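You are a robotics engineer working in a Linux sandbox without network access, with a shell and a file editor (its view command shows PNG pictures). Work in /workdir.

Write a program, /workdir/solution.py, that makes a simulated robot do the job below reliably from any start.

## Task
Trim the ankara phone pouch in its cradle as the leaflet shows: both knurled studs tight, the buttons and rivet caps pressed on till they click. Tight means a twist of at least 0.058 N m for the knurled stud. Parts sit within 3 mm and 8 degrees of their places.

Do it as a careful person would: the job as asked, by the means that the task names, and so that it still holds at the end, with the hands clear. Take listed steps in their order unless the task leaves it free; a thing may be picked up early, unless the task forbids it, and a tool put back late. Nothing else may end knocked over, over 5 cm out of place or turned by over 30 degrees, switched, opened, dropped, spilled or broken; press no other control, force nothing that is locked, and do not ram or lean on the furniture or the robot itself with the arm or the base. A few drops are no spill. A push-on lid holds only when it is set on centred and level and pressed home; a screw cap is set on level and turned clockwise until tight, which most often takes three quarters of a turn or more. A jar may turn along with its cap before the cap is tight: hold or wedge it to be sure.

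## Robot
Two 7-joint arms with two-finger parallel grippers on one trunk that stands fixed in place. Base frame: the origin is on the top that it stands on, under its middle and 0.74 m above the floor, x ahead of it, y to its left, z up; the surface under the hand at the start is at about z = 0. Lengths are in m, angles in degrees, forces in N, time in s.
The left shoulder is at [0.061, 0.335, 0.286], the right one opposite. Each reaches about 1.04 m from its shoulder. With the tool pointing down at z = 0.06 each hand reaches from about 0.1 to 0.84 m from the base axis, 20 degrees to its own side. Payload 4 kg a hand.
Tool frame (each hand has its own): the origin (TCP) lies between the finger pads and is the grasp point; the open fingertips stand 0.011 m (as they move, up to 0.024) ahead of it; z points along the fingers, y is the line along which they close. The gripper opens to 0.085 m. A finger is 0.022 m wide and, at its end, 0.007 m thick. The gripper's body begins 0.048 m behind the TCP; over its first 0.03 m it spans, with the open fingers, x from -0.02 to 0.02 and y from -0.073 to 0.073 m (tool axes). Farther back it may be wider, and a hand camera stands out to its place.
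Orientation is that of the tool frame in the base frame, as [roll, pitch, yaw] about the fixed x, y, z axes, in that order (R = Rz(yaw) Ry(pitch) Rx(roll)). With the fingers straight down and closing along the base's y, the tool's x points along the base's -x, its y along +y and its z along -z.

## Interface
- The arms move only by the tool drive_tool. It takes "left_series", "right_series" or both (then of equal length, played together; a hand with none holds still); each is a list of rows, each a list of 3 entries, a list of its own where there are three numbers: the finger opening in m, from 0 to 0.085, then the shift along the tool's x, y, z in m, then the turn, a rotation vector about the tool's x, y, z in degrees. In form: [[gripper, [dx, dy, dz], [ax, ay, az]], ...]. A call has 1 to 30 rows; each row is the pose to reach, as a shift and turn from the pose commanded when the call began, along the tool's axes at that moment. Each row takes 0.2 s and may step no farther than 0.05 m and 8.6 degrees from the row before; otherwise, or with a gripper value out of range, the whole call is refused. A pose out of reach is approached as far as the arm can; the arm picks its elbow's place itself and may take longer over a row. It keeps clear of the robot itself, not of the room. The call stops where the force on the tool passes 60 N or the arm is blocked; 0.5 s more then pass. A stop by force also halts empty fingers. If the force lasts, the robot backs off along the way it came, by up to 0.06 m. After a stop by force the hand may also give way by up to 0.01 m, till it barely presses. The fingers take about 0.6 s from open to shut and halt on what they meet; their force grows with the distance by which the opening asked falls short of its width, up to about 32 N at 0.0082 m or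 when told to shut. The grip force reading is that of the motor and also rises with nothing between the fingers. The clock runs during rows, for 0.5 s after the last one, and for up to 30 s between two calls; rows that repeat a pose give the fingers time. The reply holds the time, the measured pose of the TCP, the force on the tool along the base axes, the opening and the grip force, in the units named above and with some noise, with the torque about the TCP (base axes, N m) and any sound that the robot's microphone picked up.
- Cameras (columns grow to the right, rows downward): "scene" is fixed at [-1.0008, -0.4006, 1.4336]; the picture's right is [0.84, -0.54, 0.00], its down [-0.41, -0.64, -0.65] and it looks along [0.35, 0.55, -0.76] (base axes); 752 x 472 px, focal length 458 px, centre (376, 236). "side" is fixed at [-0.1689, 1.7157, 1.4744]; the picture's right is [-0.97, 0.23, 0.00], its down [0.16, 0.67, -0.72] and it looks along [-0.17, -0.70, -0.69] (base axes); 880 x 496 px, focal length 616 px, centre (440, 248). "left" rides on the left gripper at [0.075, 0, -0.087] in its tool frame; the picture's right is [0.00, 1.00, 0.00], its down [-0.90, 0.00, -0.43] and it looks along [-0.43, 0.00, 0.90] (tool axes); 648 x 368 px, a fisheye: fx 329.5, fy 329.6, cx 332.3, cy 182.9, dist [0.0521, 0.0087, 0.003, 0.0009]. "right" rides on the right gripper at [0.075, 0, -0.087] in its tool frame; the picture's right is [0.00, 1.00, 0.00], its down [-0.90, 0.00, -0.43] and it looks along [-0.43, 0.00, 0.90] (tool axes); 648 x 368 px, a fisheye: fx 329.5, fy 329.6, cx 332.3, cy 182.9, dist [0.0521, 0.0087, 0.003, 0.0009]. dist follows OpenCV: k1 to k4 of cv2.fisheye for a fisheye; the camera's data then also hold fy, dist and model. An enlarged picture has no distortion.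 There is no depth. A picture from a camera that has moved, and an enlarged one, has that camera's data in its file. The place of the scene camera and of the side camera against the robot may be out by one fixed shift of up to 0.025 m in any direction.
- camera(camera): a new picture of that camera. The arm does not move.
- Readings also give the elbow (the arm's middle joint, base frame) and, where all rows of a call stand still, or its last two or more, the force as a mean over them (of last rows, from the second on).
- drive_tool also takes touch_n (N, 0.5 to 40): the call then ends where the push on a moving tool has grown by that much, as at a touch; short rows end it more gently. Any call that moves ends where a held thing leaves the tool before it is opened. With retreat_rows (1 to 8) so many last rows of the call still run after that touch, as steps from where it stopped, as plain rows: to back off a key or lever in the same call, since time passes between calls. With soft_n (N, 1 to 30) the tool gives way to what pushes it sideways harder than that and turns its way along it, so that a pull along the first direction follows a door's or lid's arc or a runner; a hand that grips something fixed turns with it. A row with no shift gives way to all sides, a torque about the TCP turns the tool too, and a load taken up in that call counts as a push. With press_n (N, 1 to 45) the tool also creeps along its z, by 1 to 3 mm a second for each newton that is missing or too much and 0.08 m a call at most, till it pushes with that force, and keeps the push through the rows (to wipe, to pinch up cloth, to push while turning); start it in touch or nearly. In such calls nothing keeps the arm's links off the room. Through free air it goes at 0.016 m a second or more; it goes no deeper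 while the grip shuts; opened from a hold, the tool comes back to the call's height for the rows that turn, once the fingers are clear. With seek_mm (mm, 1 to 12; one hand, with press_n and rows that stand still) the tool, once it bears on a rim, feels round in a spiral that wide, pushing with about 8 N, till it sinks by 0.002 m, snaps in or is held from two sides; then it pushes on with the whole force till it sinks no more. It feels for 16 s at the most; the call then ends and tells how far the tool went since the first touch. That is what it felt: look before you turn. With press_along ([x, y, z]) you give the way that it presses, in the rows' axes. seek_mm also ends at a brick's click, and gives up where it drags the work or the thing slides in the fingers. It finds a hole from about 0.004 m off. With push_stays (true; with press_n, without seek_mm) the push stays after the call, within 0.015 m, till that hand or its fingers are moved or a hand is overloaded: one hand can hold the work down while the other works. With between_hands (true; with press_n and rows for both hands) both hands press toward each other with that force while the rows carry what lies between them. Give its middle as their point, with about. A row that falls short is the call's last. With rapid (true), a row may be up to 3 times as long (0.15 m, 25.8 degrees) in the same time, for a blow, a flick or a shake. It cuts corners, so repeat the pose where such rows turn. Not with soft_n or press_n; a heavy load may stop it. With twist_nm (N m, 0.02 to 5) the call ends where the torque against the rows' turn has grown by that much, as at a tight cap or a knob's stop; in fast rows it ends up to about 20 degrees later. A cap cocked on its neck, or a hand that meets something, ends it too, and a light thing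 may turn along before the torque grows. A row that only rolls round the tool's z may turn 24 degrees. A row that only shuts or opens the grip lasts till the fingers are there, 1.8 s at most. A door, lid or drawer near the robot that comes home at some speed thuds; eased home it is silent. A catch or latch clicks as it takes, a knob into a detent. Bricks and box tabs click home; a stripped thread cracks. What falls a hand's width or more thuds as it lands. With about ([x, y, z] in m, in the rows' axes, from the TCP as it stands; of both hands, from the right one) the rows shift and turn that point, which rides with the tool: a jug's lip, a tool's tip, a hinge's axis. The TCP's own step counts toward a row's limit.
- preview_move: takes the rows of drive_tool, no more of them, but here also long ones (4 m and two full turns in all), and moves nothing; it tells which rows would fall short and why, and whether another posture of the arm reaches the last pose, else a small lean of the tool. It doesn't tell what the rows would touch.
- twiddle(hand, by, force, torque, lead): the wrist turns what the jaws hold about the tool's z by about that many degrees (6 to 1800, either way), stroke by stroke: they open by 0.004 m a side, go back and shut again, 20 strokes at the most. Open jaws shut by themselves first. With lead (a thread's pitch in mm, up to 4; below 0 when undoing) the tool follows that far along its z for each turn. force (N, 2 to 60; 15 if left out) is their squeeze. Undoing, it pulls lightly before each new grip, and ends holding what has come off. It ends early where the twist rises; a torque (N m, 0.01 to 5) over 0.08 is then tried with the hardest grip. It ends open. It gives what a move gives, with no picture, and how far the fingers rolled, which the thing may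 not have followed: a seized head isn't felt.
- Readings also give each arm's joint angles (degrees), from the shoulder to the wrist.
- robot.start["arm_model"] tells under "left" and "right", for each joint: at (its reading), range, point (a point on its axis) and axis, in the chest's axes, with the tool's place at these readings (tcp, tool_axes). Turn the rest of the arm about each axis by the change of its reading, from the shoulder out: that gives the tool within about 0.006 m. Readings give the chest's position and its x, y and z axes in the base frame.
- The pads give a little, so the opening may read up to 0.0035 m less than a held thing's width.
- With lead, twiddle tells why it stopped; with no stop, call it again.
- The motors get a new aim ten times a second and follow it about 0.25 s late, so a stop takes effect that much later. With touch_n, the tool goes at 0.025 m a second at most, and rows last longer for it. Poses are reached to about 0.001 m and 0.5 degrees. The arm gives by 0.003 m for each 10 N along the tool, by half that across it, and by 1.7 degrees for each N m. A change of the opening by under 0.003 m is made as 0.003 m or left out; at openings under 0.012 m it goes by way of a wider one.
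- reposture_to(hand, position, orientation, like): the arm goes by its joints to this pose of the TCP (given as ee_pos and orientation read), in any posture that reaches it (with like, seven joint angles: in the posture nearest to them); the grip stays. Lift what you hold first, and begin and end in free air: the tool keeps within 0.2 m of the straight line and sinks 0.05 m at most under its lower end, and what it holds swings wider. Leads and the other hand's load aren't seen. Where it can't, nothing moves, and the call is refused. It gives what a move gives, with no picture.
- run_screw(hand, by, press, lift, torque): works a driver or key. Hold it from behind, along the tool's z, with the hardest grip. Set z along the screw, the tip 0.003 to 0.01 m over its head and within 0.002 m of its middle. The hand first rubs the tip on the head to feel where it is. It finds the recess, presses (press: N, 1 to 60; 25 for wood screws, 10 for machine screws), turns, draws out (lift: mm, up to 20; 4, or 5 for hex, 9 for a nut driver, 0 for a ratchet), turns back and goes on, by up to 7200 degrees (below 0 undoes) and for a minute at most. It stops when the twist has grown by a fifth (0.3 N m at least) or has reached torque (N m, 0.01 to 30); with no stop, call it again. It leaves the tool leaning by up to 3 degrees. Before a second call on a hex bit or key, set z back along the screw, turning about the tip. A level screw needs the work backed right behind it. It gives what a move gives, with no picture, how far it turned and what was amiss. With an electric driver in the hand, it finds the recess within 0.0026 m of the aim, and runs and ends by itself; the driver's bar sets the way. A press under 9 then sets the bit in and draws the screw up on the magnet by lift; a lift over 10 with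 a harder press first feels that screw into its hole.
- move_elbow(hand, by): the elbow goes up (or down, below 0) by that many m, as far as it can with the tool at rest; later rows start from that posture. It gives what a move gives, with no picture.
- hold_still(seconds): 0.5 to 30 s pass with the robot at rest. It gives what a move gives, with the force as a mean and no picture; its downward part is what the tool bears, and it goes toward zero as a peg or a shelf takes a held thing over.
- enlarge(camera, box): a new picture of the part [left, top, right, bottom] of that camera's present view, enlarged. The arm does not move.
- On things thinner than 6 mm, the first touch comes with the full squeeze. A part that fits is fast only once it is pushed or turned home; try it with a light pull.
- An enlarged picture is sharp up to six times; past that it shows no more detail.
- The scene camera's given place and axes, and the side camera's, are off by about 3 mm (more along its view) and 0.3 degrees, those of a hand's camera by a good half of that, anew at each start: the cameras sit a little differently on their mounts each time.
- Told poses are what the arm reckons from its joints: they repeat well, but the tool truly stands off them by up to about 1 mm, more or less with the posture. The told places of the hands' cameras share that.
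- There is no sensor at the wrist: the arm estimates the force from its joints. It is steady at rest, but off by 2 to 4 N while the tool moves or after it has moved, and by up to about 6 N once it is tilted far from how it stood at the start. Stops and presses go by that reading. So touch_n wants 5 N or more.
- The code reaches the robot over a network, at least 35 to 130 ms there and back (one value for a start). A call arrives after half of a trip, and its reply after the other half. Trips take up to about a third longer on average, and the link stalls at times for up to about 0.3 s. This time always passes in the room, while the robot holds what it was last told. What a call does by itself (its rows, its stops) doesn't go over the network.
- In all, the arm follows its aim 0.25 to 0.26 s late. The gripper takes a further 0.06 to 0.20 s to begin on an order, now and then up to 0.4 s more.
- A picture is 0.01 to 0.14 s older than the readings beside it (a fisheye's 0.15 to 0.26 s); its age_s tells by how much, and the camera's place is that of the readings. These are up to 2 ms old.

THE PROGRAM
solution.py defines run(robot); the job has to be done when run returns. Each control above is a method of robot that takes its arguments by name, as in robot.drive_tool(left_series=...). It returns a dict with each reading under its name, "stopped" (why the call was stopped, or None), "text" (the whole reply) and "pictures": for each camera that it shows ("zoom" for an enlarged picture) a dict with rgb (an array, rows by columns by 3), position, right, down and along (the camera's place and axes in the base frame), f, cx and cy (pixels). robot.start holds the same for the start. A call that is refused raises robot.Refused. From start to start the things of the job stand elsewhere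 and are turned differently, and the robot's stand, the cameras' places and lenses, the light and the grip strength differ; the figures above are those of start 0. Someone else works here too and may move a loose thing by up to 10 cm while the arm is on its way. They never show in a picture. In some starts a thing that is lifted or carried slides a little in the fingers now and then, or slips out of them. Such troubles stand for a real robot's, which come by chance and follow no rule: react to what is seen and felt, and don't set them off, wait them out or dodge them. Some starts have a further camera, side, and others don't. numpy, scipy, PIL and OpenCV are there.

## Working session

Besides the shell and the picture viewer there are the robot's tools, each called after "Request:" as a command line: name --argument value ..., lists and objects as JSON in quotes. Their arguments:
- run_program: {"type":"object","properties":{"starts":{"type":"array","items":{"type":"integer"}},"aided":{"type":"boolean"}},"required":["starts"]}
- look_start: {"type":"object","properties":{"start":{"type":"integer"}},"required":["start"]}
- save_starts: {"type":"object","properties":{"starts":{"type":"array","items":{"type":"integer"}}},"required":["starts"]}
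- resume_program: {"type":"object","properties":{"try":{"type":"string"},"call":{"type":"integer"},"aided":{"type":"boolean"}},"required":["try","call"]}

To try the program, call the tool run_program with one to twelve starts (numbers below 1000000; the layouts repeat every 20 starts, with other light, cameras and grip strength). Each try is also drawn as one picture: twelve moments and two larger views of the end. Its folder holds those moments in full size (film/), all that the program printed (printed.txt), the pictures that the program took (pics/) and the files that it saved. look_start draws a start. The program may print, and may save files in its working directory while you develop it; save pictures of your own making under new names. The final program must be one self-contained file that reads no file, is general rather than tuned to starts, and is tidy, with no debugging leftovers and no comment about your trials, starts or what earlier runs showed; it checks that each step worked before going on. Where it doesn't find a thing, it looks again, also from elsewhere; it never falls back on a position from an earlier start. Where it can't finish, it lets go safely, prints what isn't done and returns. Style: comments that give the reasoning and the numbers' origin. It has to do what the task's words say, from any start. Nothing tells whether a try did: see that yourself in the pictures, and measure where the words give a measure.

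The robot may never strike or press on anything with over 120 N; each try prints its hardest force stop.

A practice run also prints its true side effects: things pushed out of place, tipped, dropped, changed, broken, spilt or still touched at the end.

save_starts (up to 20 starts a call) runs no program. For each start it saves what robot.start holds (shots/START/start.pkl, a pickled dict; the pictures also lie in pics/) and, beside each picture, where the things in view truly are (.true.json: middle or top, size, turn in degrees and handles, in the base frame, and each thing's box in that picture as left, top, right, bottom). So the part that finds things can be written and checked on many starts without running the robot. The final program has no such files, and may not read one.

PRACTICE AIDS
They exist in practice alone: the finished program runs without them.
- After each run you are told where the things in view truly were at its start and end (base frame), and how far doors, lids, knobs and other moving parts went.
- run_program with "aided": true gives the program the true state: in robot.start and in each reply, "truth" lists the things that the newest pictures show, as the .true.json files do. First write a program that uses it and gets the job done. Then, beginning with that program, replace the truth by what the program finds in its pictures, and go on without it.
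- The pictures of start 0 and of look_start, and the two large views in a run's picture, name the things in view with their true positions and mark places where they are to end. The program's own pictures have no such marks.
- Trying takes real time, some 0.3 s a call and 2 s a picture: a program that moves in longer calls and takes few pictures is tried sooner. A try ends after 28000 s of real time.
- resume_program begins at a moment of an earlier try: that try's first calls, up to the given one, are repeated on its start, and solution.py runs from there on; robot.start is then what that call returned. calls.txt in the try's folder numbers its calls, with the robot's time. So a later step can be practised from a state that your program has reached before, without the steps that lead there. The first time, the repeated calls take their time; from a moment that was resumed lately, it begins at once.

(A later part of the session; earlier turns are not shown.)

```bash
cd /workdir; cat dev/src/25_find.py dev/src/30_pouch.py
```

```text
def colour_map(rgb, colour, step):
    """How much each pixel of a plan with this step looks like the colour, from 0 to 1.

    The logarithms of red/green and blue/green hardly change with the light.  They read about
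    (-0.1, 0.5) on navy, (0.5, 0.5) on magenta, (0.25, -1.1) on yellow and brass, (0.6, -0.8)
    on orange, (-0.8, -0.5) on green, (0.3, -0.3) on wood and (-0.1, 0) on the board.
    """
    smooth = cv2.GaussianBlur(rgb, (0, 0), max(0.5, 0.8 * MM / step))
    log = np.log(smooth.astype(np.float32) + 6.0)
    red, blue = log[..., 0] - log[..., 1], log[..., 2] - log[..., 1]
    yellow = ramp(-blue - red, 0.3, 0.6)
    if colour == "yellow":
        return yellow * ramp(red, -0.3, -0.1)
    if colour == "navy":
        return ramp(blue - np.maximum(red, 0), 0.18, 0.33)
    if colour == "magenta":
        return ramp(np.minimum(red, blue), 0.1, 0.25)
    if colour == "cloth":
        return ramp(blue, 0.12, 0.27)
    if colour == "green":
        return ramp(-red, 0.35, 0.6)
    if colour == "orange":
        return ramp(red, 0.2, 0.35) * ramp(-blue, 0.4, 0.6) * ramp(red + 0.4 * blue, 0.0, 0.1)
    grey = 1 - ramp(np.hypot(red, blue + 0.06), 0.17, 0.3)
    if colour == "grey":
        return grey
    if colour == "white":
        around = cv2.medianBlur(smooth[..., 0], round(20 * MM / step) * 2 + 1)
        return grey * ramp(log[..., 0] - np.log(around + 6.0), 0.05, 0.3)
    # Chrome has no hue of its own, but it glitters where the board and shadows are smooth.
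    detail = log[..., 0] - cv2.GaussianBlur(log[..., 0], (0, 0), 2 * MM / step)
    return ramp(np.sqrt(cv2.GaussianBlur(detail ** 2, (0, 0), 1.5 * MM / step)), 0.012, 0.05)


def stencil(corners, step, half):
    """A filter that gives the mean inside a convex outline less twice that of a belt round it."""
    mask = np.zeros((2 * half + 1,) * 2, np.uint8)
    hull = cv2.convexHull(np.round((corners[:, :2] / step + half) * 16).astype(np.int32))
    cv2.fillConvexPoly(mask, hull, 1, shift=4)
    away = cv2.distanceTransform(1 - mask, cv2.DIST_L2, 3) * step
    belt = (away > 4 * MM) & (away < 10 * MM)
    return (mask / mask.sum() - 2 * belt / belt.sum()).astype(np.float32)


def match_shape(image, cloud, step, yaws):
    """For each pixel, the best response of a colour map to an outline, and the yaw of it."""
    half = int((np.hypot(cloud[:, 0], cloud[:, 1]).max() + 10 * MM) / step) + 1
    scores = np.array([cv2.filter2D(image, -1, stencil(cloud @ turn(Z, yaw).T, step, half),
                                    borderType=cv2.BORDER_REPLICATE) for yaw in yaws])
    return scores.max(0), np.asarray(yaws)[scores.argmax(0)]


def candidates(views, kind, points, count):
    """The likeliest places of a part on a grid of points, by colour and size: (score, pose)."""
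    step = norm(points[0, 1] - points[0, 0])
    near = np.ones((int(12 * MM / step) | 1,) * 2)
    scores, yaws = [], []
    for view in views:
        rgb, shown = view.plan(points)
        # What is hidden may have any colour: else a corner of the band would pass for a strap.
        image = np.where(shown, colour_map(rgb, kind.colour, step), 0.5).astype(np.float32)
        score, yaw = match_shape(image, kind.cloud, step, range(0, 180, 6) if kind.flat else [0])
        if kind.colour == "chrome":
            score *= ramp(cv2.GaussianBlur(colour_map(rgb, "grey", step), (0, 0), 3 * MM / step),
                          0.5, 0.9)
        scores.append(np.maximum(score, 0))
        yaws.append(yaw)
    # Views from different sides put a tall part up to 6 mm apart, and brass that mirrors the
    # light has no colour in some of them, so the two best views nearby count.
    support = np.sort([cv2.dilate(score, near) for score in scores], axis=0)[-2:].mean(0)
    scores = np.array(scores)
    merit = 0.9 * support + 0.1 * scores.max(0)
    found = []
    for _ in range(count):
        best = np.unravel_index(merit.argmax(), merit.shape)
        if merit[best] < 0.12:
            break
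        yaw = yaws[scores[:, best[0], best[1]].argmax()][best]
        found.append((float(merit[best]), Pose(points[best], turn(Z, yaw))))
        merit[np.linalg.norm(points - points[best], axis=-1) < 0.55 * kind.size[:2].sum()] = 0
    return found


def outline(kind, pose, view):
    """Points of a part on the edges that a view should show, and the edges' normals there."""
    points, tangents = [], []
    for body in kind.bodies:
        pixels = view.project(pose.place(body))
        hull = cv2.convexHull(pixels.astype(np.float32), returnPoints=False)[:, 0]
        hull = np.r_[hull, hull[0]]
        sides = np.diff(pixels[hull], axis=0)
        run = np.r_[0, np.cumsum(np.linalg.norm(sides, axis=1))]
        count = int(np.clip(run[-1] / view.scale(pose.at) / (0.7 * MM), 20, 140))
        marks = np.linspace(0, run[-1], count, endpoint=False)
        points.append(np.stack([np.interp(marks, run, column) for column in body[hull].T], -1))
        tangents.append(sides[np.searchsorted(run, marks, "right") - 1])
    sight = pose.local(view.camera.at)
    for ring, side in kind.rings:
        if side * sight[2] > 0.25 * norm(sight):
            seen = view.project(pose.place(ring))
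            points.append(ring)
            tangents.append(np.roll(seen, -1, 0) - np.roll(seen, 1, 0))
    normals = np.concatenate(tangents)[:, ::-1] * [1, -1]
    return np.concatenate(points), normals / np.linalg.norm(normals, axis=1, keepdims=True)


def edge_strength(view, blur, pixels, normals):
    """The colour gradient across and along the expected edge, at rows of pixels per normal."""
    xx, xy, yy = np.moveaxis(sample(view.edges(blur), pixels), -1, 0)
    nx, ny = normals.T[..., None].astype(np.float32)
    across = np.maximum(xx * nx * nx + 2 * xy * nx * ny + yy * ny * ny, 0)
    return np.sqrt(across), np.sqrt(np.maximum(xx + yy - across, 0))


def slide_outline(views, kind, pose, reach, step=0.35 * MM):
    """Tries the outline at level shifts of up to reach; gives the best score and pose."""
    shifts = grid(Pose(np.zeros(3)), reach, reach, step).reshape(-1, 3)
    total = 0.0
    for view in views:
        points, normals = outline(kind, pose, view)
        pixels = view.project(pose.place(points))
        moved = view.project(pose.at + shifts) - view.project(pose.at)
        across, along = edge_strength(view, 0.7 * step * view.scale(pose.at),
                                      pixels[:, None] + moved, normals)
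        total = total + np.mean(across / (across + 2 * along + 0.03), axis=0)
    return float(total.max()) / len(views), pose.shifted(shifts[total.argmax()])


def edge_offsets(view, kind, pose, reach):
    """For each outline point, how far off along its normal the nearest clear edge lies (m)."""
    points, normals = outline(kind, pose, view)
    scale = view.scale(pose.at)
    offsets = np.linspace(-reach, reach, 33)
    pixels = view.project(pose.place(points))
    across, along = edge_strength(view, 0.1 * MM * scale,
                                  pixels[:, None] + normals[:, None] * offsets[:, None] * scale,
                                  normals)
    inner = across[:, 1:-1]
    peaks = (inner >= across[:, :-2]) & (inner > across[:, 2:]) & (inner > 2 * along[:, 1:-1])
    merit = peaks * (inner > 0.015) * inner * np.exp(-(offsets[1:-1] / reach) ** 2)
    clear = (merit.max(1) > 0) & view.inside(pixels, 5)
    return points[clear], normals[clear], offsets[1:-1][merit.argmax(1)][clear], len(points)


SLIDE, SPIN = [0, 1], [5]          # components of a step as Pose.nudged takes it
RISE, TILT = [2], [3, 4]
SEEN = 0.4                         # an outline with this share on edges is the part's


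def fit_outline(views, kind, pose, free):
    """Draws an outline onto the nearest edges; gives the share of it that lies on one."""
    unit = np.diag([MM, MM, MM, 1.0, 1.0, 1.0])[free]
    for reach in (0.9 * MM, 0.7 * MM, 0.5 * MM, 0.5 * MM):
        slopes, offsets = [], []
        for view in views:
            points, normals, offset, _ = edge_offsets(view, kind, pose, reach)
            here = view.project(pose.place(points))
            slopes.append(np.array([np.sum((view.project(pose.nudged(u).place(points)) - here)
                                           * normals, 1) for u in unit]).T / view.scale(pose.at))
            offsets.append(offset)
        slopes, offsets = np.concatenate(slopes) / MM, np.concatenate(offsets) / MM
        step = np.zeros(len(free))
        for _ in range(8):
            weighted = slopes.T / (1 + ((offsets - slopes @ step) / 0.15) ** 2)
            step = np.linalg.solve(weighted @ slopes + 0.01 * np.eye(len(free)), weighted @ offsets)
        pose = pose.nudged(step @ unit)
    shares = [np.sum(abs(offset) < 0.3 * MM) / count for *_, offset, count
              in (edge_offsets(view, kind, pose, 0.6 * MM) for view in views)]
    return float(min(shares)), pose


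def attitudes(kind, yaw):
    """The ways that a part may lie, given the rough yaw of its outline."""
    if kind.flat:
        return [turn(Z, yaw + end + off) for end in (0, 180) for off in (-3, -1.5, 0, 1.5, 3)]
    if kind is STUD:
        return [np.eye(3), turn(Y, 180)] + [turn(Z, a) @ turn(Y, 90) for a in range(0, 360, 15)]
    return [np.eye(3)]


def resting(kind, axes, x, y, level):
    """The pose of a part that rests on a level with its middle over (x, y)."""
    middle = axes @ kind.middle
    return Pose(np.array([x - middle[0], y - middle[1], level - (kind.cloud @ axes[2]).min()]), axes)


def underside(kind, pose):
    return float(pose.place(kind.cloud)[:, 2].min())


def measure(views, kind, near):
    """A loose part's pose from close views of two sides, or None if it is not near there."""
    view = views[-1]
    spots = candidates([view], kind, grid(Pose(near), 0.06, 0.06, MM), 3)
    for score, spot in sorted(spots, key=lambda s: norm(s[1].at - near)):
        if score < 0.2 or norm(spot.at - near) > 0.04:
            continue
        ray, tries = spot.at - view.camera.at, []
        for level in (TABLE_Z, BOARD_Z, STAND_Z, POUCH_Z, POUCH_Z + 4 * MM):
            x, y, _ = view.camera.at + ray * (level + kind.middle[2] - view.camera.at[2]) / ray[2]
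            tries += [slide_outline(views, kind, resting(kind, axes, x, y, level), 5 * MM, 0.5 * MM)
                      for axes in attitudes(kind, spot.yaw)]
        fits = []
        for _, pose in sorted(tries, key=lambda t: -t[0])[:5]:
            spin = SPIN if kind.flat or abs(pose.axes[2, 2]) < 0.5 else []
            pose = slide_outline(views, kind, pose, MM, 0.25 * MM)[1]
            fits.append(fit_outline(views, kind, pose, SLIDE + spin))
        share, pose = max(fits, key=lambda fit: fit[0])
        if fit_outline(views, kind, pose, SLIDE + RISE + SPIN)[0] > SEEN:
            return pose
    return None


# ------------------------------------------------------------------------------- pouch

def spot_pouch(views):
    """The pouch's pose to a few mm, from pictures of the whole table."""
    table = grid(Pose.level(0.35, 0.1, POUCH_Z), 0.3, 0.55, 4 * MM)
    found = candidates(views, CLOTH, table, 1)
    if not found or found[0][0] < 0.4:
        return None
    points = grid(found[0][1], 0.12, 0.08, 1.5 * MM)
    plans = [view.plan(points) for view in views]
    cloth, navy = (sum(colour_map(rgb, colour, 1.5 * MM) * shown for rgb, shown in plans)
                   / np.maximum(sum(shown for _, shown in plans), 1) for colour in ("cloth", "navy"))
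    score, yaw = match_shape(cloth.astype(np.float32), CLOTH.cloud, 1.5 * MM, range(-9, 10))
    best = np.unravel_index(score.argmax(), score.shape)
    rows = len(navy) // 2
    end = 0 if navy[rows:].sum() > navy[:rows].sum() else 180
    return Pose.level(*points[best], found[0][1].yaw + yaw[best] + end)


def fit_pins(view, guess):
    """The pouch's pose as one close picture of its bare pins shows it."""
    tries = [slide_outline([view], PINS, guess @ Pose.level(0, 0, 0, yaw), 8 * MM, 0.6 * MM)
             for yaw in range(-5, 6)]
    pose = max(tries, key=lambda t: t[0])[1]
    tries = [slide_outline([view], PINS, pose.nudged(np.array([0, 0, rise, 0, 0, yaw])), 2 * MM)
             for yaw in (-0.5, 0, 0.5) for rise in (-2 * MM, 0, 2 * MM)]
    pose = fit_outline([view], PINS, max(tries, key=lambda t: t[0])[1], SLIDE + RISE + SPIN)[1]
    return fit_outline([view], PINS, pose, SLIDE + RISE + TILT + SPIN)


def solve_mount(views, poses):
    """The correction of a camera's mount that makes its views of the pins agree.

    An error of the mount turns with the wrist while the pouch stays, so views at several
    yaws tell the two apart.  Gives the correction, the pouch's pose and the misfit in m.
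    """
    marks = PINS.cloud[::12]
    pixels = [view.project(pose.place(marks)) for view, pose in zip(views, poses)]
    start = Pose.level(*poses[0].at[:2], POUCH_Z, poses[0].yaw)

    def unpack(x):
        return (Pose(np.zeros(3)).nudged(np.r_[x[:3] * MM, x[3:6]]),
                start.nudged(np.array([x[6] * MM, x[7] * MM, 0, 0, 0, x[8]])))

    def misfit(x):
        mount, pouch = unpack(x)
        errors = []
        for view, seen in zip(views, pixels):
            view.remount(mount)
            error = (view.project(pouch.place(marks)) - seen) / view.scale(pouch.at) / MM
            errors.append(error[view.inside(seen)].ravel())
        # The mount is within about 2 mm and 0.2 degrees of what is told.
        return np.concatenate(errors + [x[:3] / 2, x[3:6] / 0.2])

    best = least_squares(misfit, np.zeros(9))
    return (*unpack(best.x), float(np.sqrt(np.mean(misfit(best.x)[:-6] ** 2))) * MM)


class Pouch:
    """Where the pouch lies.  It has about 1 mm of play in its cradle, and its pins get
    covered, so it is found anew before each step by the print on its cloth."""

    STEP = 0.2 * MM

    def __init__(self, pose):
        self.pose = pose
        self.marks, self.looks = np.zeros((0, 2)), np.zeros((0, 128), np.float32)

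    def features(self, view, pose):
        """Places (in the pouch's frame, if it lay at pose) and looks of spots in the print."""
        rgb, shown = view.plan(grid(pose, 0.088, 0.048, self.STEP))
        log = np.log(rgb[..., 0].astype(np.float32) + 15.0)
        even = np.clip(128 + 110 * (log - cv2.GaussianBlur(log, (0, 0), 15)), 0, 255)
        mask = cv2.erode(shown.astype(np.uint8), np.ones((15, 15)))
        spots, looks = cv2.SIFT_create(2500).detectAndCompute(even.astype(np.uint8), mask)
        if not spots:
            return np.zeros((0, 2)), np.zeros((0, 128), np.float32)
        return np.array([spot.pt for spot in spots]) * self.STEP - [0.088, 0.048], looks

    def learn(self, view, pose):
        marks, looks = self.features(view, pose)
        self.marks, self.looks = np.r_[self.marks, marks], np.r_[self.looks, looks]

    def locate(self, view):
        """Updates the pose from a close picture; tells whether the print was recognised."""
        marks, looks = self.features(view, self.pose)
        pairs = []
        tree = cKDTree(self.marks)
        for mark, look, near in zip(marks, looks, tree.query_ball_point(marks, 8 * MM)):
            if near:
                unlike = np.linalg.norm(self.looks[near] - look, axis=1)
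                if unlike.min() < 200:
                    pairs.append((self.marks[near[unlike.argmin()]], mark))
        if len(pairs) < 30:
            return False
        known, seen = np.array(pairs).transpose(1, 0, 2) / MM
        motion, agree = cv2.estimateAffinePartial2D(known.copy(), seen.copy(),
                                                    ransacReprojThreshold=0.25)
        if motion is None or agree.sum() < 25:
            return False
        # A print that looks too large lies nearer the camera: the scale gives the height.
        scale, yaw = np.hypot(*motion[:, 0]), math.degrees(math.atan2(motion[1, 0], motion[0, 0]))
        middle = self.pose.place([*motion[:, 2] * MM, 0.0])
        at = view.camera.at + (middle - view.camera.at) / scale
        if abs(at[2] - POUCH_Z) > 4 * MM:
            return False
        self.pose = Pose.level(*at, self.pose.yaw + yaw)
        return True
```

```bash
cd /workdir; cat dev/src/40_hand.py dev/src/50_plan.py
```

```text
# ------------------------------------------------------------------------------- hands

def attitude(yaw, lean):
    """Tool axes with the fingers down, leaning about the line along which they close.

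    At yaw 0 the camera is on the robot's side; a lean above 0 tips the wrist away from it.
    """
    return turn(Z, yaw) @ turn(Y, lean) @ np.diag([-1.0, 1.0, -1.0])


def fingertip(gap):
    """How far the fingertips stand ahead of the TCP: they swing on links 57.5 mm long."""
    return math.sqrt(0.0575 ** 2 - (gap / 2 - 0.0055) ** 2) - 0.033


@dataclass
class Stance:
    """A pose of the tool.  Its yaw is not wrapped, so it also tells how the wrist is wound."""
    at: np.ndarray
    yaw: float
    lean: float = 0.0

    @property
    def pose(self):
        return Pose(self.at, attitude(self.yaw, self.lean))

    def shifted(self, by):
        return Stance(self.at + by, self.yaw, self.lean)

    def raised(self, z):
        return Stance(np.array([*self.at[:2], z]), self.yaw, self.lean)

    def near(self, other, distance, degrees):
        return (norm(self.at - other.at) < distance
                and math.hypot(self.yaw - other.yaw, self.lean - other.lean) < degrees)

    def toward(self, goal, step, degrees):
        """Stances on the straight way to a goal, no farther apart than the two limits."""
        angle = math.hypot(goal.yaw - self.yaw, goal.lean - self.lean)
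        count = max(1, math.ceil(norm(goal.at - self.at) / step), math.ceil(angle / degrees))
        return [Stance(self.at + (goal.at - self.at) * t, self.yaw + (goal.yaw - self.yaw) * t,
                       self.lean + (goal.lean - self.lean) * t)
                for t in np.arange(1, count + 1) / count]


class Hand:
    """One arm with its gripper and camera."""

    OPEN = 0.085

    def __init__(self, robot, side):
        self.robot, self.side, self.reply = robot, side, robot.start
        self.mount = Pose(np.zeros(3))
        self.fisheye = View(robot.start["pictures"][side], self.tool, self.mount)
        model = robot.start["arm_model"][side]
        self.shoulder = np.add(robot.start["chest position"], model["point"][1])
        self.roll_sense = np.sign(model["axis"][6][2])      # the two arms are mirror images
        self.gap, self.clicks = self.OPEN, 0
        self.load = None       # the kind of part in the fingers, and its pose in the tool's frame
        # The last joint turns 175 degrees either way, round about these yaws over the board.
        self.easy_yaw = -130.0 if side == "right" else -170.0
        self.resync()

    def read(self, name):
        return self.reply[f"{self.side}_{name}"]

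    @property
    def tool(self):
        axes = Rotation.from_euler("xyz", self.read("orientation"), degrees=True).as_matrix()
        return Pose(np.array(self.read("ee_pos"), float), axes)

    def resync(self):
        """Takes the measured pose for the commanded one, from which rows are counted."""
        self.aim = self.tool
        across, along = self.aim.axes[:, 1], self.aim.axes[:, 2]
        yaw = math.degrees(math.atan2(-across[0], across[1]))
        lean = math.degrees(math.atan2(-along @ turn(Z, yaw) @ X, -along[2]))
        # The last joint's reading tells which way round the wrist is wound.
        excess = self.roll(Stance(self.aim.at, yaw, lean)) - self.roll_sense * self.read("joint angles")[6]
        self.stance = Stance(self.aim.at, yaw - 360 * round(excess / 360), lean)

    def wrist(self, stance):
        """The wrist's middle, 0.31 m behind the TCP, as seen from the shoulder."""
        return stance.pose.place(-0.3095 * Z) - self.shoulder

    def roll(self, stance):
        """About the angle that the last joint has at a stance."""
        x, y, _ = self.wrist(stance)
        return 180 + stance.yaw - math.degrees(math.atan2(y, x))

    def note(self, reply):
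        self.reply = reply
        self.clicks += any(sound in str(reply.get("heard")) for sound in ("snap", "click"))
        return reply["stopped"]

    def rows(self, stances):
        steps = [self.aim.inverse() @ stance.pose for stance in stances]
        return [[self.gap, step.at.tolist(),
                 Rotation.from_matrix(step.axes).as_rotvec(degrees=True).tolist()] for step in steps]

    def play(self, stances, **options):
        """Drives through the stances; gives the reason if the robot stopped on the way."""
        for first in range(0, len(stances), 30):
            batch = stances[first:first + 30]
            turning = any((s.yaw, s.lean) != (self.stance.yaw, self.stance.lean) for s in batch)
            stopped = self.note(self.robot.drive_tool(**{self.side + "_series": self.rows(batch)},
                                                      **options))
            if not stopped:
                self.stance, self.aim = batch[-1], batch[-1].pose
            elif turning:
                self.resync()
                return stopped
            else:
                self.stance = Stance(self.tool.at, self.stance.yaw, self.stance.lean)
                self.aim = self.stance.pose
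                return stopped
        return None

    def move(self, *goals, step=0.04, rest=0):
        """Goes through free air; rest rows at the end let the arm settle for a picture."""
        path = [self.stance]
        for goal in goals:
            if goal is goals[-1] or not goal.near(path[-1], 3 * MM, 0.1):
                path += path[-1].toward(goal, step, 7.5)
        stopped = self.play(path[1:] + [path[-1]] * rest)
        if stopped:
            raise Trouble(f"the {self.side} arm stopped: {stopped}")
        error = self.tool.inverse() @ self.aim
        if norm(error.at) > 6 * MM or Rotation.from_matrix(error.axes).magnitude() > 0.05:
            self.resync()
            raise Trouble(f"the {self.side} arm fell short of its aim")

    def settle(self, goal, offset=np.zeros(3), tolerance=0.3 * MM):
        """Brings a point that rides on the tool to a goal by the readings.

        The joints come to rest up to 1 mm off their aim, which the readings show.
        """
        for _ in range(3):
            error = goal - self.tool.place(offset)
            if norm(error[:2]) < tolerance and abs(error[2]) < 2 * tolerance:
                return
            self.move(self.stance.shifted(error), step=0.01, rest=1)

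    def sink(self, by, step=1.2 * MM, force=6):
        """Goes down until it touches; tells whether it did.  Short rows keep the touch light."""
        goal = self.stance.shifted(-by * Z)
        return self.play(self.stance.toward(goal, step, 7.5), touch_n=force) is not None

    def lift(self, by, step=0.01, rest=0):
        self.move(self.stance.shifted(by * Z), step=step, rest=rest)

    def push(self, force, seconds, **options):
        """Presses straight down, then takes the load off: the arm has given 0.3 mm for each N."""
        self.play([self.stance] * round(seconds / 0.2), press_n=force,
                  press_along=(-Z @ self.aim.axes).tolist(), **options)
        self.stance = Stance(self.tool.at - 0.3 * MM * force * Z, self.stance.yaw, self.stance.lean)
        self.aim = self.stance.pose
        self.back_off(0.0)

    def back_off(self, by):
        """Rises out of a contact, and counts from where the tool then is."""
        goal = self.stance.raised(self.tool.at[2] + by)
        self.play(self.stance.toward(goal, 0.008, 7.5) + [goal])
        self.stance = Stance(self.tool.at, self.stance.yaw, self.stance.lean)
        self.aim = self.stance.pose

    def set_gap(self, gap):
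        self.gap = float(np.clip(gap, 0.0, self.OPEN))
        self.play([self.stance] * 2)

    def twiddle(self, **options):
        """Turns what the fingers hold, stroke by stroke; gives the reason if it ended early."""
        stopped = self.note(self.robot.twiddle(hand=self.side, **options))
        self.resync()
        return stopped

    def comfortable(self, stance):
        """Whether the wrist is well inside the 0.243 to 0.73 m from the shoulder that the elbow
        allows, and the last joint well inside its 175 degrees."""
        return 0.265 < norm(self.wrist(stance)) < 0.71 and abs(self.roll(stance)) < 155

    def unwind(self):
        """Goes by the joints to the posture that the arm began in."""
        start, side = self.robot.start, self.side
        self.note(self.robot.reposture_to(hand=side, position=list(start[side + "_ee_pos"]),
                                          orientation=list(start[side + "_orientation"]),
                                          like=list(start[side + "_joint angles"])))
        self.resync()

    def reaches(self, goals):
        """Asks the robot whether it can go through these stances from where it is."""
        path = [self.stance]
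        for goal in goals:
            path += path[-1].toward(goal, 1.0, 100.0)
        try:
            reply = self.robot.preview_move(**{self.side + "_series": self.rows(path[1:])})
        except self.robot.Refused:
            return False
        return "every row is in reach" in reply["text"]

    def picture(self):
        reply = self.robot.camera(camera=self.side)
        return View(reply["pictures"][self.side], self.tool, self.mount)

    def enlarge(self, box):
        reply = self.robot.enlarge(camera=self.side, box=[int(edge) for edge in box])
        return View(reply["pictures"]["zoom"], self.tool, self.mount)

    def look(self, point, radius):
        """An enlarged picture of what lies within a radius of a point."""
        self.fisheye.tool = self.tool
        self.fisheye.remount(self.mount)
        size = np.array(self.fisheye.rgb.shape[1::-1])
        # A box of 108 px is enlarged six times; a smaller one would show no more.
        half = np.clip(radius * self.fisheye.scale(point), 54, 170)
        middle = np.clip(self.fisheye.project(point), 20, size - 20)
        extent = np.minimum(half, np.minimum(middle, size - middle))
        return self.enlarge([*(middle - extent), *(middle + extent)])


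# ---------------------------------------------------------------------------- planning

@dataclass
class Block:
    """An obstacle: a box that stands on the table under a pose."""
    pose: Pose
    half: tuple
    top: float

    def distance(self, points):
        beyond = np.c_[abs(self.pose.local(points)[:, :2]) - self.half, points[:, 2] - self.top]
        return np.linalg.norm(np.maximum(beyond, 0), axis=1) + np.minimum(beyond.max(1), 0)

    def gap_to(self, point):
        """How far beside the box a point is, seen from above."""
        return self.distance(np.array([[*point[:2], -1.0]]))[0]


def block_of(kind, pose):
    points = Pose.level(*pose.at, pose.yaw).local(pose.place(kind.cloud))
    return Block(Pose.level(*pose.at, pose.yaw), tuple(abs(points[:, :2]).max(0)),
                 pose.at[2] + points[:, 2].max())


def fixture_blocks(pouch):
    """The board, the pouch, the six blocks of its cradle and its pins."""
    boxes = [(0, 40, 320, 130, 9), (0, 0, 90, 50, 27)]
    boxes += [(x, y, 20, 4.5, 23) for x in (54, -54) for y in (55, -55)]
    boxes += [(x, 0, 4.5, 30, 23) for x in (95, -95)]
    boxes += [(x, y, 2, 2, 27 + h) for x, y, h in PIN_PLACES + [(53, 35, 13), (53, -35, 13)]]
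    return [Block(pouch @ Pose.level(x * MM, y * MM, 0), (hx * MM, hy * MM), top * MM)
            for x, y, hx, hy, top in boxes]


def gripper_points(gap):
    """Points on the outside of the fingers, and on the body, wrist and camera, in tool axes."""
    tip, inner = fingertip(gap), gap / 2
    fingers = [(x, side * (inner + out * MM), tip - back * MM)
               for back, outs, half in ((0, (0, 3.5, 7), 11), (4, (0, 7), 11), (4, (10,), 6),
                                        (10, (0, 7), 11), (10, (13,), 6), (22, (0, 8, 16), 11))
               for out in outs for x in np.linspace(-half, half, 5) * MM for side in (-1, 1)]
    body = [(x, y, z) for x in (-0.02, 0.02) for y, z in ((-0.073, -0.048), (0.073, -0.048),
                                                          (-inner - 0.025, tip - 0.04),
                                                          (inner + 0.025, tip - 0.04))]
    wrist = [*circle(48, -85, count=12), *circle(50, -200, count=12)]
    camera = [(x, y, z) for x, z in ((0.07, -0.072), (0.105, -0.09)) for y in (-0.03, 0.03)]
    return np.array(fingers), np.array(body + wrist + camera)


class Leaflet:
    """The leaflet's easel behind the board: 0.42 m wide, leaning back by 27 degrees."""

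    def __init__(self, views, pouch):
        # Its foot is the line beyond the board where white card begins behind red-brown wood.
        step = 3 * MM
        points = grid(Pose.level(pouch.at[0] + 0.24, pouch.at[1], TABLE_Z), 0.065, 0.45, step)
        plans = [view.plan(points) for view in views]
        total = sum((rgb + 6.0) * shown[..., None] for rgb, shown in plans) + [1.3, 1.0, 1.0]
        wood = np.clip(np.log(total[..., 0] / total[..., 1]), 0, 0.4).astype(np.float32)
        best = -np.inf
        for yaw in range(-12, 13):
            x, y, _ = np.moveaxis(grid(Pose.level(0, 0, 0, -yaw), 0.06, 0.24, step), -1, 0)
            card = (abs(x - 0.006) < 0.006) & (abs(y) < 0.21)
            beside = (abs(x) < 0.012) & (abs(y) < 0.235) & ~card
            score = cv2.filter2D(wood, -1, beside / beside.sum() - card / card.sum(),
                                 borderType=cv2.BORDER_REPLICATE)
            if score.max() > best:
                best = score.max()
                self.foot = Pose(points[np.unravel_index(score.argmax(), score.shape)], turn(Z, yaw))

    def distance(self, points):
        x, y, z = self.foot.local(points).T
        slope = math.radians(27)
        return np.max([z * math.sin(slope) - x * math.cos(slope), abs(y) - 0.215, z - 0.27], axis=0)


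def clearance(stance, gap, blocks, leaflet):
    """The least room that the gripper has at the sides of things, in m (below 0: it hits)."""
    fingers, body = (stance.pose.place(points) for points in gripper_points(gap))
    room = min(leaflet.distance(fingers).min(), leaflet.distance(body).min() - 8 * MM,
               body[:, 2].min() - 0.04)
    lowest = fingers[:, 2].min()
    for block in blocks:
        if block.top > lowest and block.gap_to(stance.at) < 0.09:
            room = min(room, block.distance(fingers).min())
    return room


MARGIN = 4 * MM                    # between each open finger and the part


def grip_width(kind):
    """Straps are held across, the tab by its ends and the band across: only so do the fingers
    find room between the parts that are on the pouch by then."""
    return kind.size[1] if kind is STRAP else kind.size[0]


def grip_yaws(kind, pose, hand):
    """Yaws of the hand at which the fingers close on a part the right way."""
    if not kind.flat:
        first, step = pose.yaw, 15
    else:
        first, step = pose.yaw + (0 if kind is STRAP else 90), 180
    yaws = hand.easy_yaw + wrap(first - hand.easy_yaw, step) + step * np.arange(-12, 13)
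    return [float(yaw) for yaw in yaws if abs(yaw - hand.easy_yaw) < 150]


def grip_stance(kind, pose, yaw, lean, aside=0.0):
    """Where the tool stands to hold a part, its middle by aside off the fingers' middle."""
    bottom = underside(kind, pose)
    floor = BOARD_Z if abs(bottom - STAND_Z) < 2 * MM else bottom
    # The fingertips go down to the part's underside (a stud's knurl begins 3 mm up), but
    # their lower corner, 11 mm off the middle, stays 1.2 mm over what lies beneath.
    corner = 11 * MM * abs(math.sin(math.radians(lean)))
    tip_z = max(bottom + (2 * MM if kind is STUD else 0.0), floor + corner + 1.2 * MM)
    # The straps' D-rings are wider than the leather: hold the leather 3 mm away from them.
    middle = pose.place(kind.middle - (3 * MM * X if kind is STRAP else 0.0))
    axes = attitude(yaw, lean)
    tips = middle + axes[:, 2] * (tip_z - middle[2]) / axes[2, 2] + aside * turn(Z, yaw) @ X
    return Stance(tips - axes[:, 2] * fingertip(grip_width(kind)), yaw, lean)


def carrying(held, target, yaw, lean):
    """The stance at which a part, held so in the tool's frame, stands at a target."""
    return Stance(target.at - attitude(yaw, lean) @ held.at, yaw, lean)


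def facing(point, yaw, lean, distance):
    """The stance that has a point in the middle of the picture, this far ahead of the TCP."""
    ahead = [0.075 - 0.478 * (distance + 0.087), 0.0, distance]
    return Stance(point - attitude(yaw, lean) @ ahead, yaw, lean)


@dataclass
class Plan:
    cost: float
    hand: Hand
    pick: Stance
    drop: Stance
    aside: float
```

```bash
cd /workdir; cat dev/src/60_job.py
```

```text
# --------------------------------------------------------------------------------- job

class Job:
    CARRY_Z = 0.09     # of the TCP: a held part then clears a stud on its post by 15 mm

    def __init__(self, robot):
        self.robot = robot
        self.right, self.left = Hand(robot, "right"), Hand(robot, "left")
        self.hands = self.right, self.left
        self.pouch = self.leaflet = None
        self.loose = {}        # kind -> likely poses of loose parts, best first
        self.mounted = []      # places whose part is on its pin

    # ---- getting about

    def route(self, start, goal):
        """Waypoints to a goal, over the parts.  The camera stands out 0.1 m, so the wrist turns
        only in a lane between the robot's trunk and the leaflet."""
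        if start.near(goal, 0.075, 10):
            top = max(start.at[2], goal.at[2])
            return [start.raised(top), goal.raised(top), goal]
        far = self.leaflet.foot.at[0] - 0.135 if self.leaflet else 0.38
        ends = [s.raised(max(s.at[2], self.CARRY_Z)) for s in (start, goal)]
        lane = [s.shifted((np.clip(s.at[0], 0.22, far) - s.at[0]) * X) for s in ends]
        return [ends[0], *lane, ends[1], goal]

    def travel(self, hand, goal, step=0.04, rest=2):
        self.clear_way_for(hand)
        hand.move(*self.route(hand.stance, goal), step=step, rest=rest)

    def park(self, hand):
        """Takes a hand up and out to its own side."""
        goal = Stance(np.array([0.35, -0.3 if hand is self.right else 0.62, 0.3]), hand.easy_yaw + 40)
        if not hand.stance.near(goal, 0.02, 10):
            hand.move(*self.route(hand.stance, goal))

    def clear_way_for(self, hand):
        self.park(self.left if hand is self.right else self.right)

    def in_reach(self, hand, *stances):
        """Whether a hand can travel to these stances in turn, once the other has made way."""
        if not all(hand.comfortable(stance) for stance in stances):
            return False
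        self.clear_way_for(hand)
        legs = zip((hand.stance, *stances), stances)
        return hand.reaches([point for leg in legs for point in self.route(*leg)])

    def vantage(self, hand, point, yaws, distance, sidestep=0.0):
        """A stance in reach, as upright as may be, from which a hand sees a point, and one
        beside it."""
        for lean, yaw, side in itertools.product((0, 10, -10, 20, -20), yaws, {sidestep, -sidestep}):
            stance = facing(point, yaw, lean, distance)
            pair = stance.shifted(side * stance.pose.axes[:, 1]), stance
            if (all(clearance(s, hand.OPEN, [], self.leaflet) > 0.015 for s in pair)
                    and self.in_reach(hand, *pair)):
                return pair
        return None

    # ---- looking round

    def overview(self, hand, x, y, leans):
        """Wide pictures from 0.3 m up, steep and slanting, each also enlarged in two halves."""
        views = []
        for lean in leans:
            stance = Stance(np.array([x, y, 0.3]), 0.0 if hand is self.right else -15.0, lean)
            if self.in_reach(hand, stance):
                hand.gap = hand.OPEN
                self.travel(hand, stance)
                views += [hand.picture(), hand.enlarge([40, 0, 340, 230]),
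                          hand.enlarge([324, 0, 624, 230])]
        return views

    def find_pouch(self):
        views = [hand.fisheye for hand in (self.right, self.left)]
        for y in (0.08, -0.15, 0.2):
            views += self.overview(self.right, 0.33, y, (22, -8))
            pose = spot_pouch([view for view in views if view.dist is not None])
            if pose:
                self.pouch = Pouch(pose)
                return views[2:]
        raise Trouble("the pouch is not to be seen")

    def survey(self, views=None):
        """Looks over the table within reach and lists where parts seem to be."""
        x, y = self.pouch.pose.at[:2]
        views = views or self.overview(self.right, x + 0.03, min(y - 0.07, 0.15), (22, -8))
        views += self.overview(self.right, x + 0.03, y - 0.31, (-8, 22))
        views += self.overview(self.left, x + 0.06, max(y + 0.33, 0.5), (22, 0))
        self.leaflet = self.leaflet or Leaflet([v for v in views if v.dist is not None], self.pouch.pose)
        # Large parts come first and claim their ground: a corner of the band looks like a strap.
        claimed = [(place.kind, place.on(self.pouch.pose)) for place in self.mounted]
        for kind in sorted({place.kind for place in LEAFLET_STEPS}, key=lambda k: -k.size.prod()):
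            # A level of 11 mm cuts a stud on the table or on the board; the rest lie higher.
            level = Pose.level(x + 0.06, y - 0.06, 11 * MM if kind is STUD else 21 * MM)
            points = grid(level, 0.3, 0.48, 3 * MM if kind.flat else 1.5 * MM)
            found = candidates(views, kind, points, 14) if self.wanted(kind) else []
            self.loose[kind] = [pose for _, pose in found if self.is_free(kind, pose.at, claimed)][:5]
            claimed += [(kind, pose) for pose in self.loose[kind][:self.wanted(kind)]]

    def wanted(self, kind):
        return sum(place.kind is kind and place not in self.mounted for place in LEAFLET_STEPS)

    def is_free(self, kind, point, claimed):
        """Rules out the leaflet's own pictures, and parts of this colour that are known."""
        x, y, _ = self.leaflet.foot.local(point)
        return not (x > -4 * MM and abs(y) < 0.225 + 0.3 * x) and not any(
            other.colour == kind.colour and block_of(other, pose).gap_to(point) < 4 * MM
            for other, pose in claimed)

    def calibrate(self, hand):
        """Corrects a hand camera's mount on the bare pins, and learns the pouch's print."""
        views, poses = [], []
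        hand.gap = hand.OPEN
        middle = self.pouch.pose.place([9 * MM, 0, 0])
        for distance in (0.12, 0.14):
            for yaw in (0, -90, -180) if hand is self.right else (-90, -180, -270):
                stances = self.vantage(hand, middle, [yaw, yaw - 30, yaw + 30], distance)
                if stances:
                    self.travel(hand, stances[0], rest=4)
                    view = hand.look(middle, 0.09)
                    share, pose = fit_pins(view, self.pouch.pose)
                    if share > SEEN:
                        views.append(view)
                        poses.append(pose)
            if len(views) >= 3:
                mount, pose, misfit = solve_mount(views, poses)
                if misfit < 0.5 * MM:
                    hand.mount, self.pouch.pose = mount, pose
                    for view in views:
                        self.pouch.learn(view, fit_outline([view], PINS, pose, SLIDE + RISE + SPIN)[1])
                    return
        raise Trouble(f"the {hand.side} camera does not make out the pins")

    def relocate(self, hand, point):
        """Finds the pouch anew round a point, in the frame of this hand as it stands."""
        for radius in (0.06, 0.09):
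            view = hand.look(point, radius)
            if self.pouch.locate(view):
                return view
        raise Trouble("the pouch's print is not recognised")

    # ---- choosing a grip

    def obstacles(self, but):
        """The fixture, the mounted parts and the loose ones, except the one at a point."""
        blocks = fixture_blocks(self.pouch.pose)
        blocks += [block_of(place.kind, place.on(self.pouch.pose)) for place in self.mounted]
        for kind, poses in self.loose.items():
            blocks += [block_of(kind, pose.shifted(-4 * MM * Z)) for pose in poses[:self.wanted(kind)]
                       if norm((pose.at - but)[:2]) > 14 * MM]
        return blocks

    def plan(self, place, pose):
        """The best way in reach to take a part from a pose to its place: with room for the
        fingers at both ends, and as upright as the arm can do it."""
        kind, target = place.kind, place.on(self.pouch.pose)
        gap, blocks = grip_width(kind) + 2 * MARGIN, self.obstacles(pose.place(kind.middle))

        def cost(hand, stance, wanted):
            if not all(hand.comfortable(s) for s in (stance, stance.shifted(0.07 * Z))):
                return math.inf
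            short = max(0.0, wanted - clearance(stance, gap, blocks, self.leaflet)) / MM
            return short + 0.3 * short ** 2 + ((stance.yaw - hand.easy_yaw) / 130) ** 4

        plans = []
        for hand, lean, aside in itertools.product(self.hands, (0, 6, -6, 12, -12, 18, -18, 25, -25),
                                                   (0.0,) if kind.flat else (0.0, 4 * MM, -4 * MM)):
            base = (abs(lean) + 2 * (lean < 0)) / 4 + abs(aside) / (3 * MM)
            if plans and base > min(plan.cost for plan in plans) + 5:
                continue
            ends = {}
            for yaw in grip_yaws(kind, pose, hand):
                pick = grip_stance(kind, pose, yaw, lean, aside)
                pick_cost, held = cost(hand, pick, 5 * MM), pick.pose.inverse() @ pose
                for end in grip_yaws(kind, target, hand):
                    turned_by = end - yaw - (target.yaw - pose.yaw)
                    if pick_cost > 60 or (kind in (STRAP, TAB) and abs(wrap(turned_by)) > 90):
                        continue
                    drop = carrying(held, target, end, lean)
                    if end not in ends or kind.flat:
                        ends[end] = cost(hand, drop.shifted(max(place.loose, 1.5) * MM * Z), 3 * MM)
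                    plans.append(Plan(base + pick_cost + ends[end] + abs(end - yaw) / 300,
                                      hand, pick, drop, aside))
        plans = sorted((plan for plan in plans if plan.cost < 60), key=lambda plan: plan.cost)
        for hand in dict.fromkeys(plan.hand for plan in plans):
            own = [plan for plan in plans if plan.hand is hand]
            # Plans of like cost are much alike, so after the first few only some are tried.
            for plan in own[:4] + own[4::max(1, len(own) // 20)]:
                if self.in_reach(hand, plan.pick, plan.drop):
                    return plan
        raise Trouble(f"there is no room to grip the {kind.name}")

    # ---- taking a part

    def inspect(self, kind, guess):
        """A part's pose from two close pictures 60 mm apart, or None if it is not there."""
        point = guess.at
        for hand in sorted(self.hands, key=lambda hand: abs(norm(point - hand.shoulder) - 0.45)):
            yaws = hand.easy_yaw + np.array([0, 45, -45, 90, -90, 135, -135])
            stances = self.vantage(hand, point, yaws, 0.09, 0.06)
            if stances:
                hand.gap, views = hand.OPEN, []
                for stance in stances:
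                    self.travel(hand, stance, rest=3)
                    views.append(hand.look(point, 0.022 + 0.55 * kind.size.max()))
                return measure(views, kind, point)
        return None

    def find(self, kind):
        """The pose of a loose part."""
        for _ in range(3):
            while self.loose[kind]:
                pose = self.inspect(kind, self.loose[kind][0])
                if pose:
                    return pose
                self.loose[kind].pop(0)
            self.survey()
        raise Trouble(f"no {kind.name} is to be seen")

    def refit(self, hand, kind, pose, reach):
        """A part's pose in a new picture, from a good guess; None if it is not there."""
        view = hand.look(pose.place(kind.middle), 0.55 * kind.size.max() + reach + 3 * MM)
        spin = SPIN if kind.flat else []
        tries = [slide_outline([view], kind, pose.nudged(np.r_[np.zeros(5), off]), reach)
                 for off in ((-3, -1.5, 0, 1.5, 3) if spin else (0,))]
        share, pose = fit_outline([view], kind, max(tries, key=lambda t: t[0])[1], SLIDE + spin)
        return pose if share > 0.8 * SEEN else None

    def grip(self, hand, kind, pose, plan):
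        """Grips a part and gives its pose in the tool's frame."""
        width = grip_width(kind)
        hand.gap = width + 2 * MARGIN
        height = kind.size[2] + 8 * MM
        self.travel(hand, plan.pick.shifted(height * Z), rest=3)
        seen = self.refit(hand, kind, pose, 4.5 * MM)
        if not seen:
            raise Trouble(f"the {kind.name} is no longer where it was")
        stance = grip_stance(kind, seen, plan.pick.yaw + wrap(seen.yaw - pose.yaw), plan.pick.lean,
                             plan.aside)
        hand.move(stance.shifted(height * Z))
        hand.settle(stance.at + height * Z, tolerance=0.6 * MM)
        if hand.sink(height, step=3 * MM, force=8):
            raise Trouble(f"the fingers met something beside the {kind.name}")
        hand.settle(stance.at, tolerance=0.5 * MM)
        # 5 mm short of the width squeezes with about 27 N, which marks none of the parts.
        hand.set_gap(width - 5 * MM)
        self.check_hold(hand, kind)
        self.loose[kind] = [other for other in self.loose[kind] if norm((other.at - seen.at)[:2]) > 0.02]
        # The closing fingers centre the part between them.
        held = hand.tool.inverse() @ seen
        held.at[1] -= held.place(kind.middle)[1]
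        seen = self.refit(hand, kind, hand.tool @ held, 1.5 * MM)
        return hand.tool.inverse() @ seen if seen else held

    def check_hold(self, hand, kind):
        if not -4 * MM < hand.read("finger_gap") - grip_width(kind) < 3 * MM:
            raise Trouble(f"the {kind.name} is not in the fingers")

    # ---- setting it on its pins

    def set_down(self, hand, place, held, drop):
        """Carries a held part to its place and lowers it until it sits on its pins."""
        kind = place.kind
        hover = (place.pin + 4) * MM
        hand.lift(0.012, step=0.004)
        self.travel(hand, drop.shifted(hover * Z), step=0.025, rest=3)
        for _ in range(4):
            self.check_hold(hand, kind)
            self.relocate(hand, place.on(self.pouch.pose).at)
            seen = self.refit(hand, kind, hand.tool @ held, 2.5 * MM) or hand.tool @ held
            held, target = hand.tool.inverse() @ seen, place.on(self.pouch.pose)
            askew = wrap(target.yaw - seen.yaw, 180) if kind.flat else 0.0
            hand.move(Stance(hand.stance.at + target.at - seen.at + (hover - 2 * MM) * Z,
                             hand.stance.yaw + askew, hand.stance.lean), rest=1)
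            hand.settle(target.at + (hover - 2 * MM) * Z, held.at)
            hand.sink(hover + (1 - place.loose) * MM)
            if not self.on_pins(hand, place, held):
                # The rim has caught on the pin's tip: feel round for the hole.
                hand.push(12, 1.0, seek_mm=3)
            if self.on_pins(hand, place, held):
                return
            hand.back_off(hover + target.at[2] - (hand.tool @ held).at[2])
        raise Trouble(f"the {kind.name} does not go onto its pin")

    def on_pins(self, hand, place, held):
        """A part that missed stands on the tips, 4 mm or more higher than one that went on."""
        height = (hand.tool @ held).at[2] - place.on(self.pouch.pose).at[2]
        return height < (place.loose + 2.4) * MM

    def let_go(self, hand, kind):
        hand.set_gap(grip_width(kind) + 1.5 * MARGIN)
        hand.back_off(0.02)

    def height_on_pins(self, hand, place):
        """How far above its seat a picture shows a part; None if it does not show it there."""
        kind = place.kind
        self.travel(hand, hand.stance.raised(POUCH_Z + 0.085), rest=3)
        self.relocate(hand, place.on(self.pouch.pose).at)
        target = place.on(self.pouch.pose)
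        view = hand.look(target.place(kind.middle), 0.55 * kind.size.max() + 8 * MM)
        tries = [slide_outline([view], kind, target.shifted(rise * MM * Z), 0.35 * MM)
                 for rise in np.arange(-1, place.pin + 1, 0.5)]
        pose = max(tries, key=lambda t: t[0])[1]
        share, fitted = fit_outline([view], kind, pose, SLIDE + (SPIN if kind.flat else []))
        if share < 0.8 * SEEN:
            return None
        # The part is on the pin's axis, so where the line of sight to it passes that axis.
        sight = fitted.at - view.camera.at
        along = (target.at - view.camera.at)[:2] @ sight[:2] / (sight[:2] @ sight[:2])
        return view.camera.at[2] + along * sight[2] - target.at[2]

    # ---- fastening

    def upright_over(self, place, hand, gap, height):
        """Brings fingertips, straight down, a height over a seat; with this hand if it can."""
        seat = place.on(self.pouch.pose).at
        for hand in dict.fromkeys((hand, *self.hands)):
            for yaw in (hand.stance.yaw, *(hand.easy_yaw + np.array([0, -60, 60]))):
                stance = Stance(seat + (height + fingertip(gap)) * Z, yaw)
                if (hand.comfortable(Stance(stance.at, yaw + 60))
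                        and hand.comfortable(Stance(stance.at, yaw - 60))
                        and self.in_reach(hand, stance, stance.shifted(-0.012 * Z))):
                    hand.gap = gap
                    self.travel(hand, stance, rest=3)
                    self.relocate(hand, seat)
                    return hand
        raise Trouble(f"no hand reaches straight down on the {place.kind.name}")

    def press_home(self, hand, place):
        """Presses a button or cap with the shut fingertips until it clicks.  The grip alone
        could not: a part slides in it at about 27 N."""
        height = place.kind.size[2] + 7 * MM
        hand = self.upright_over(place, hand, 0.0, height)
        for _ in range(3):
            heard = hand.clicks
            hand.settle(place.on(self.pouch.pose).at + (height + fingertip(0.0)) * Z, tolerance=0.5 * MM)
            hand.sink(10 * MM)
            for force in (25, 45):
                if hand.clicks == heard:
                    hand.push(force, 1.4)
            hand.back_off(8 * MM)
            if hand.clicks > heard:
                return hand
        raise Trouble(f"the {place.kind.name} does not click")

    def screw_home(self, place):
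        """Runs a stud down its post and tightens it."""
        width = grip_width(STUD)
        hand = self.upright_over(place, self.right, width + 2 * MARGIN, 0.022)
        # At 5 mm over the strap the fingertips hold the knurl all the way down, and they pass
        # over the strap's own pin and D-ring.
        axis = place.on(self.pouch.pose).at + (5 * MM + fingertip(width)) * Z
        hand.settle(axis + 0.017 * Z)
        if hand.sink(0.017, step=3 * MM, force=8):
            raise Trouble("the fingers met something beside the stud")
        # The thread's 4.7 mm at a pitch of 0.7 mm are 2400 degrees.  The twist asked for is about
        # twice the 0.058 N m that count as tight, and it has to come up twice running.
        stance, stops = hand.stance, 0
        for _ in range(10):
            hand.settle(axis)
            hand.set_gap(width - 3.5 * MM)
            stopped = hand.twiddle(by=720, force=20, torque=0.11, lead=0.7)
            hand.set_gap(width + 1.5 * MARGIN)
            hand.move(Stance(hand.stance.at, stance.yaw))
            stops = stops + 1 if "rose to the torque" in str(stopped) else 0
            if stops == 2:
                hand.back_off(0.02)
                return hand
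        raise Trouble("the stud does not come tight")

    # ---- the whole

    def mount(self, place):
        kind = place.kind
        pose = self.find(kind)
        plan = self.plan(place, pose)
        hand = plan.hand
        held = self.grip(hand, kind, pose, plan)
        heard = hand.clicks
        self.set_down(hand, place, held, plan.drop)
        self.let_go(hand, kind)
        height = self.height_on_pins(hand, place)
        if height is None or height > (place.loose + 2.4) * MM:
            raise Trouble(f"the {kind.name} is not on its pin")
        self.mounted.append(place)
        if kind is STUD:
            hand = self.screw_home(place)
            self.height_on_pins(hand, place)
        elif not kind.flat and hand.clicks == heard:
            hand = self.press_home(hand, place)
            self.height_on_pins(hand, place)

    def recover(self):
        for hand in self.hands:
            if hand.stance.at[2] < 0.2:
                hand.set_gap(hand.gap + 0.012)
                hand.back_off(0.03)
        self.survey()

    def trim(self):
        self.survey(self.find_pouch())
        self.calibrate(self.left)
        self.calibrate(self.right)
        for place in LEAFLET_STEPS:
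            for _ in range(2):
                try:
                    if place not in self.mounted:
                        self.mount(place)
                except Trouble as trouble:
                    print(place.kind.name, str(trouble)[-60:])
                    self.recover()
        for hand in self.hands:
            self.park(hand)


def run(robot):
    Job(robot).trim()
```

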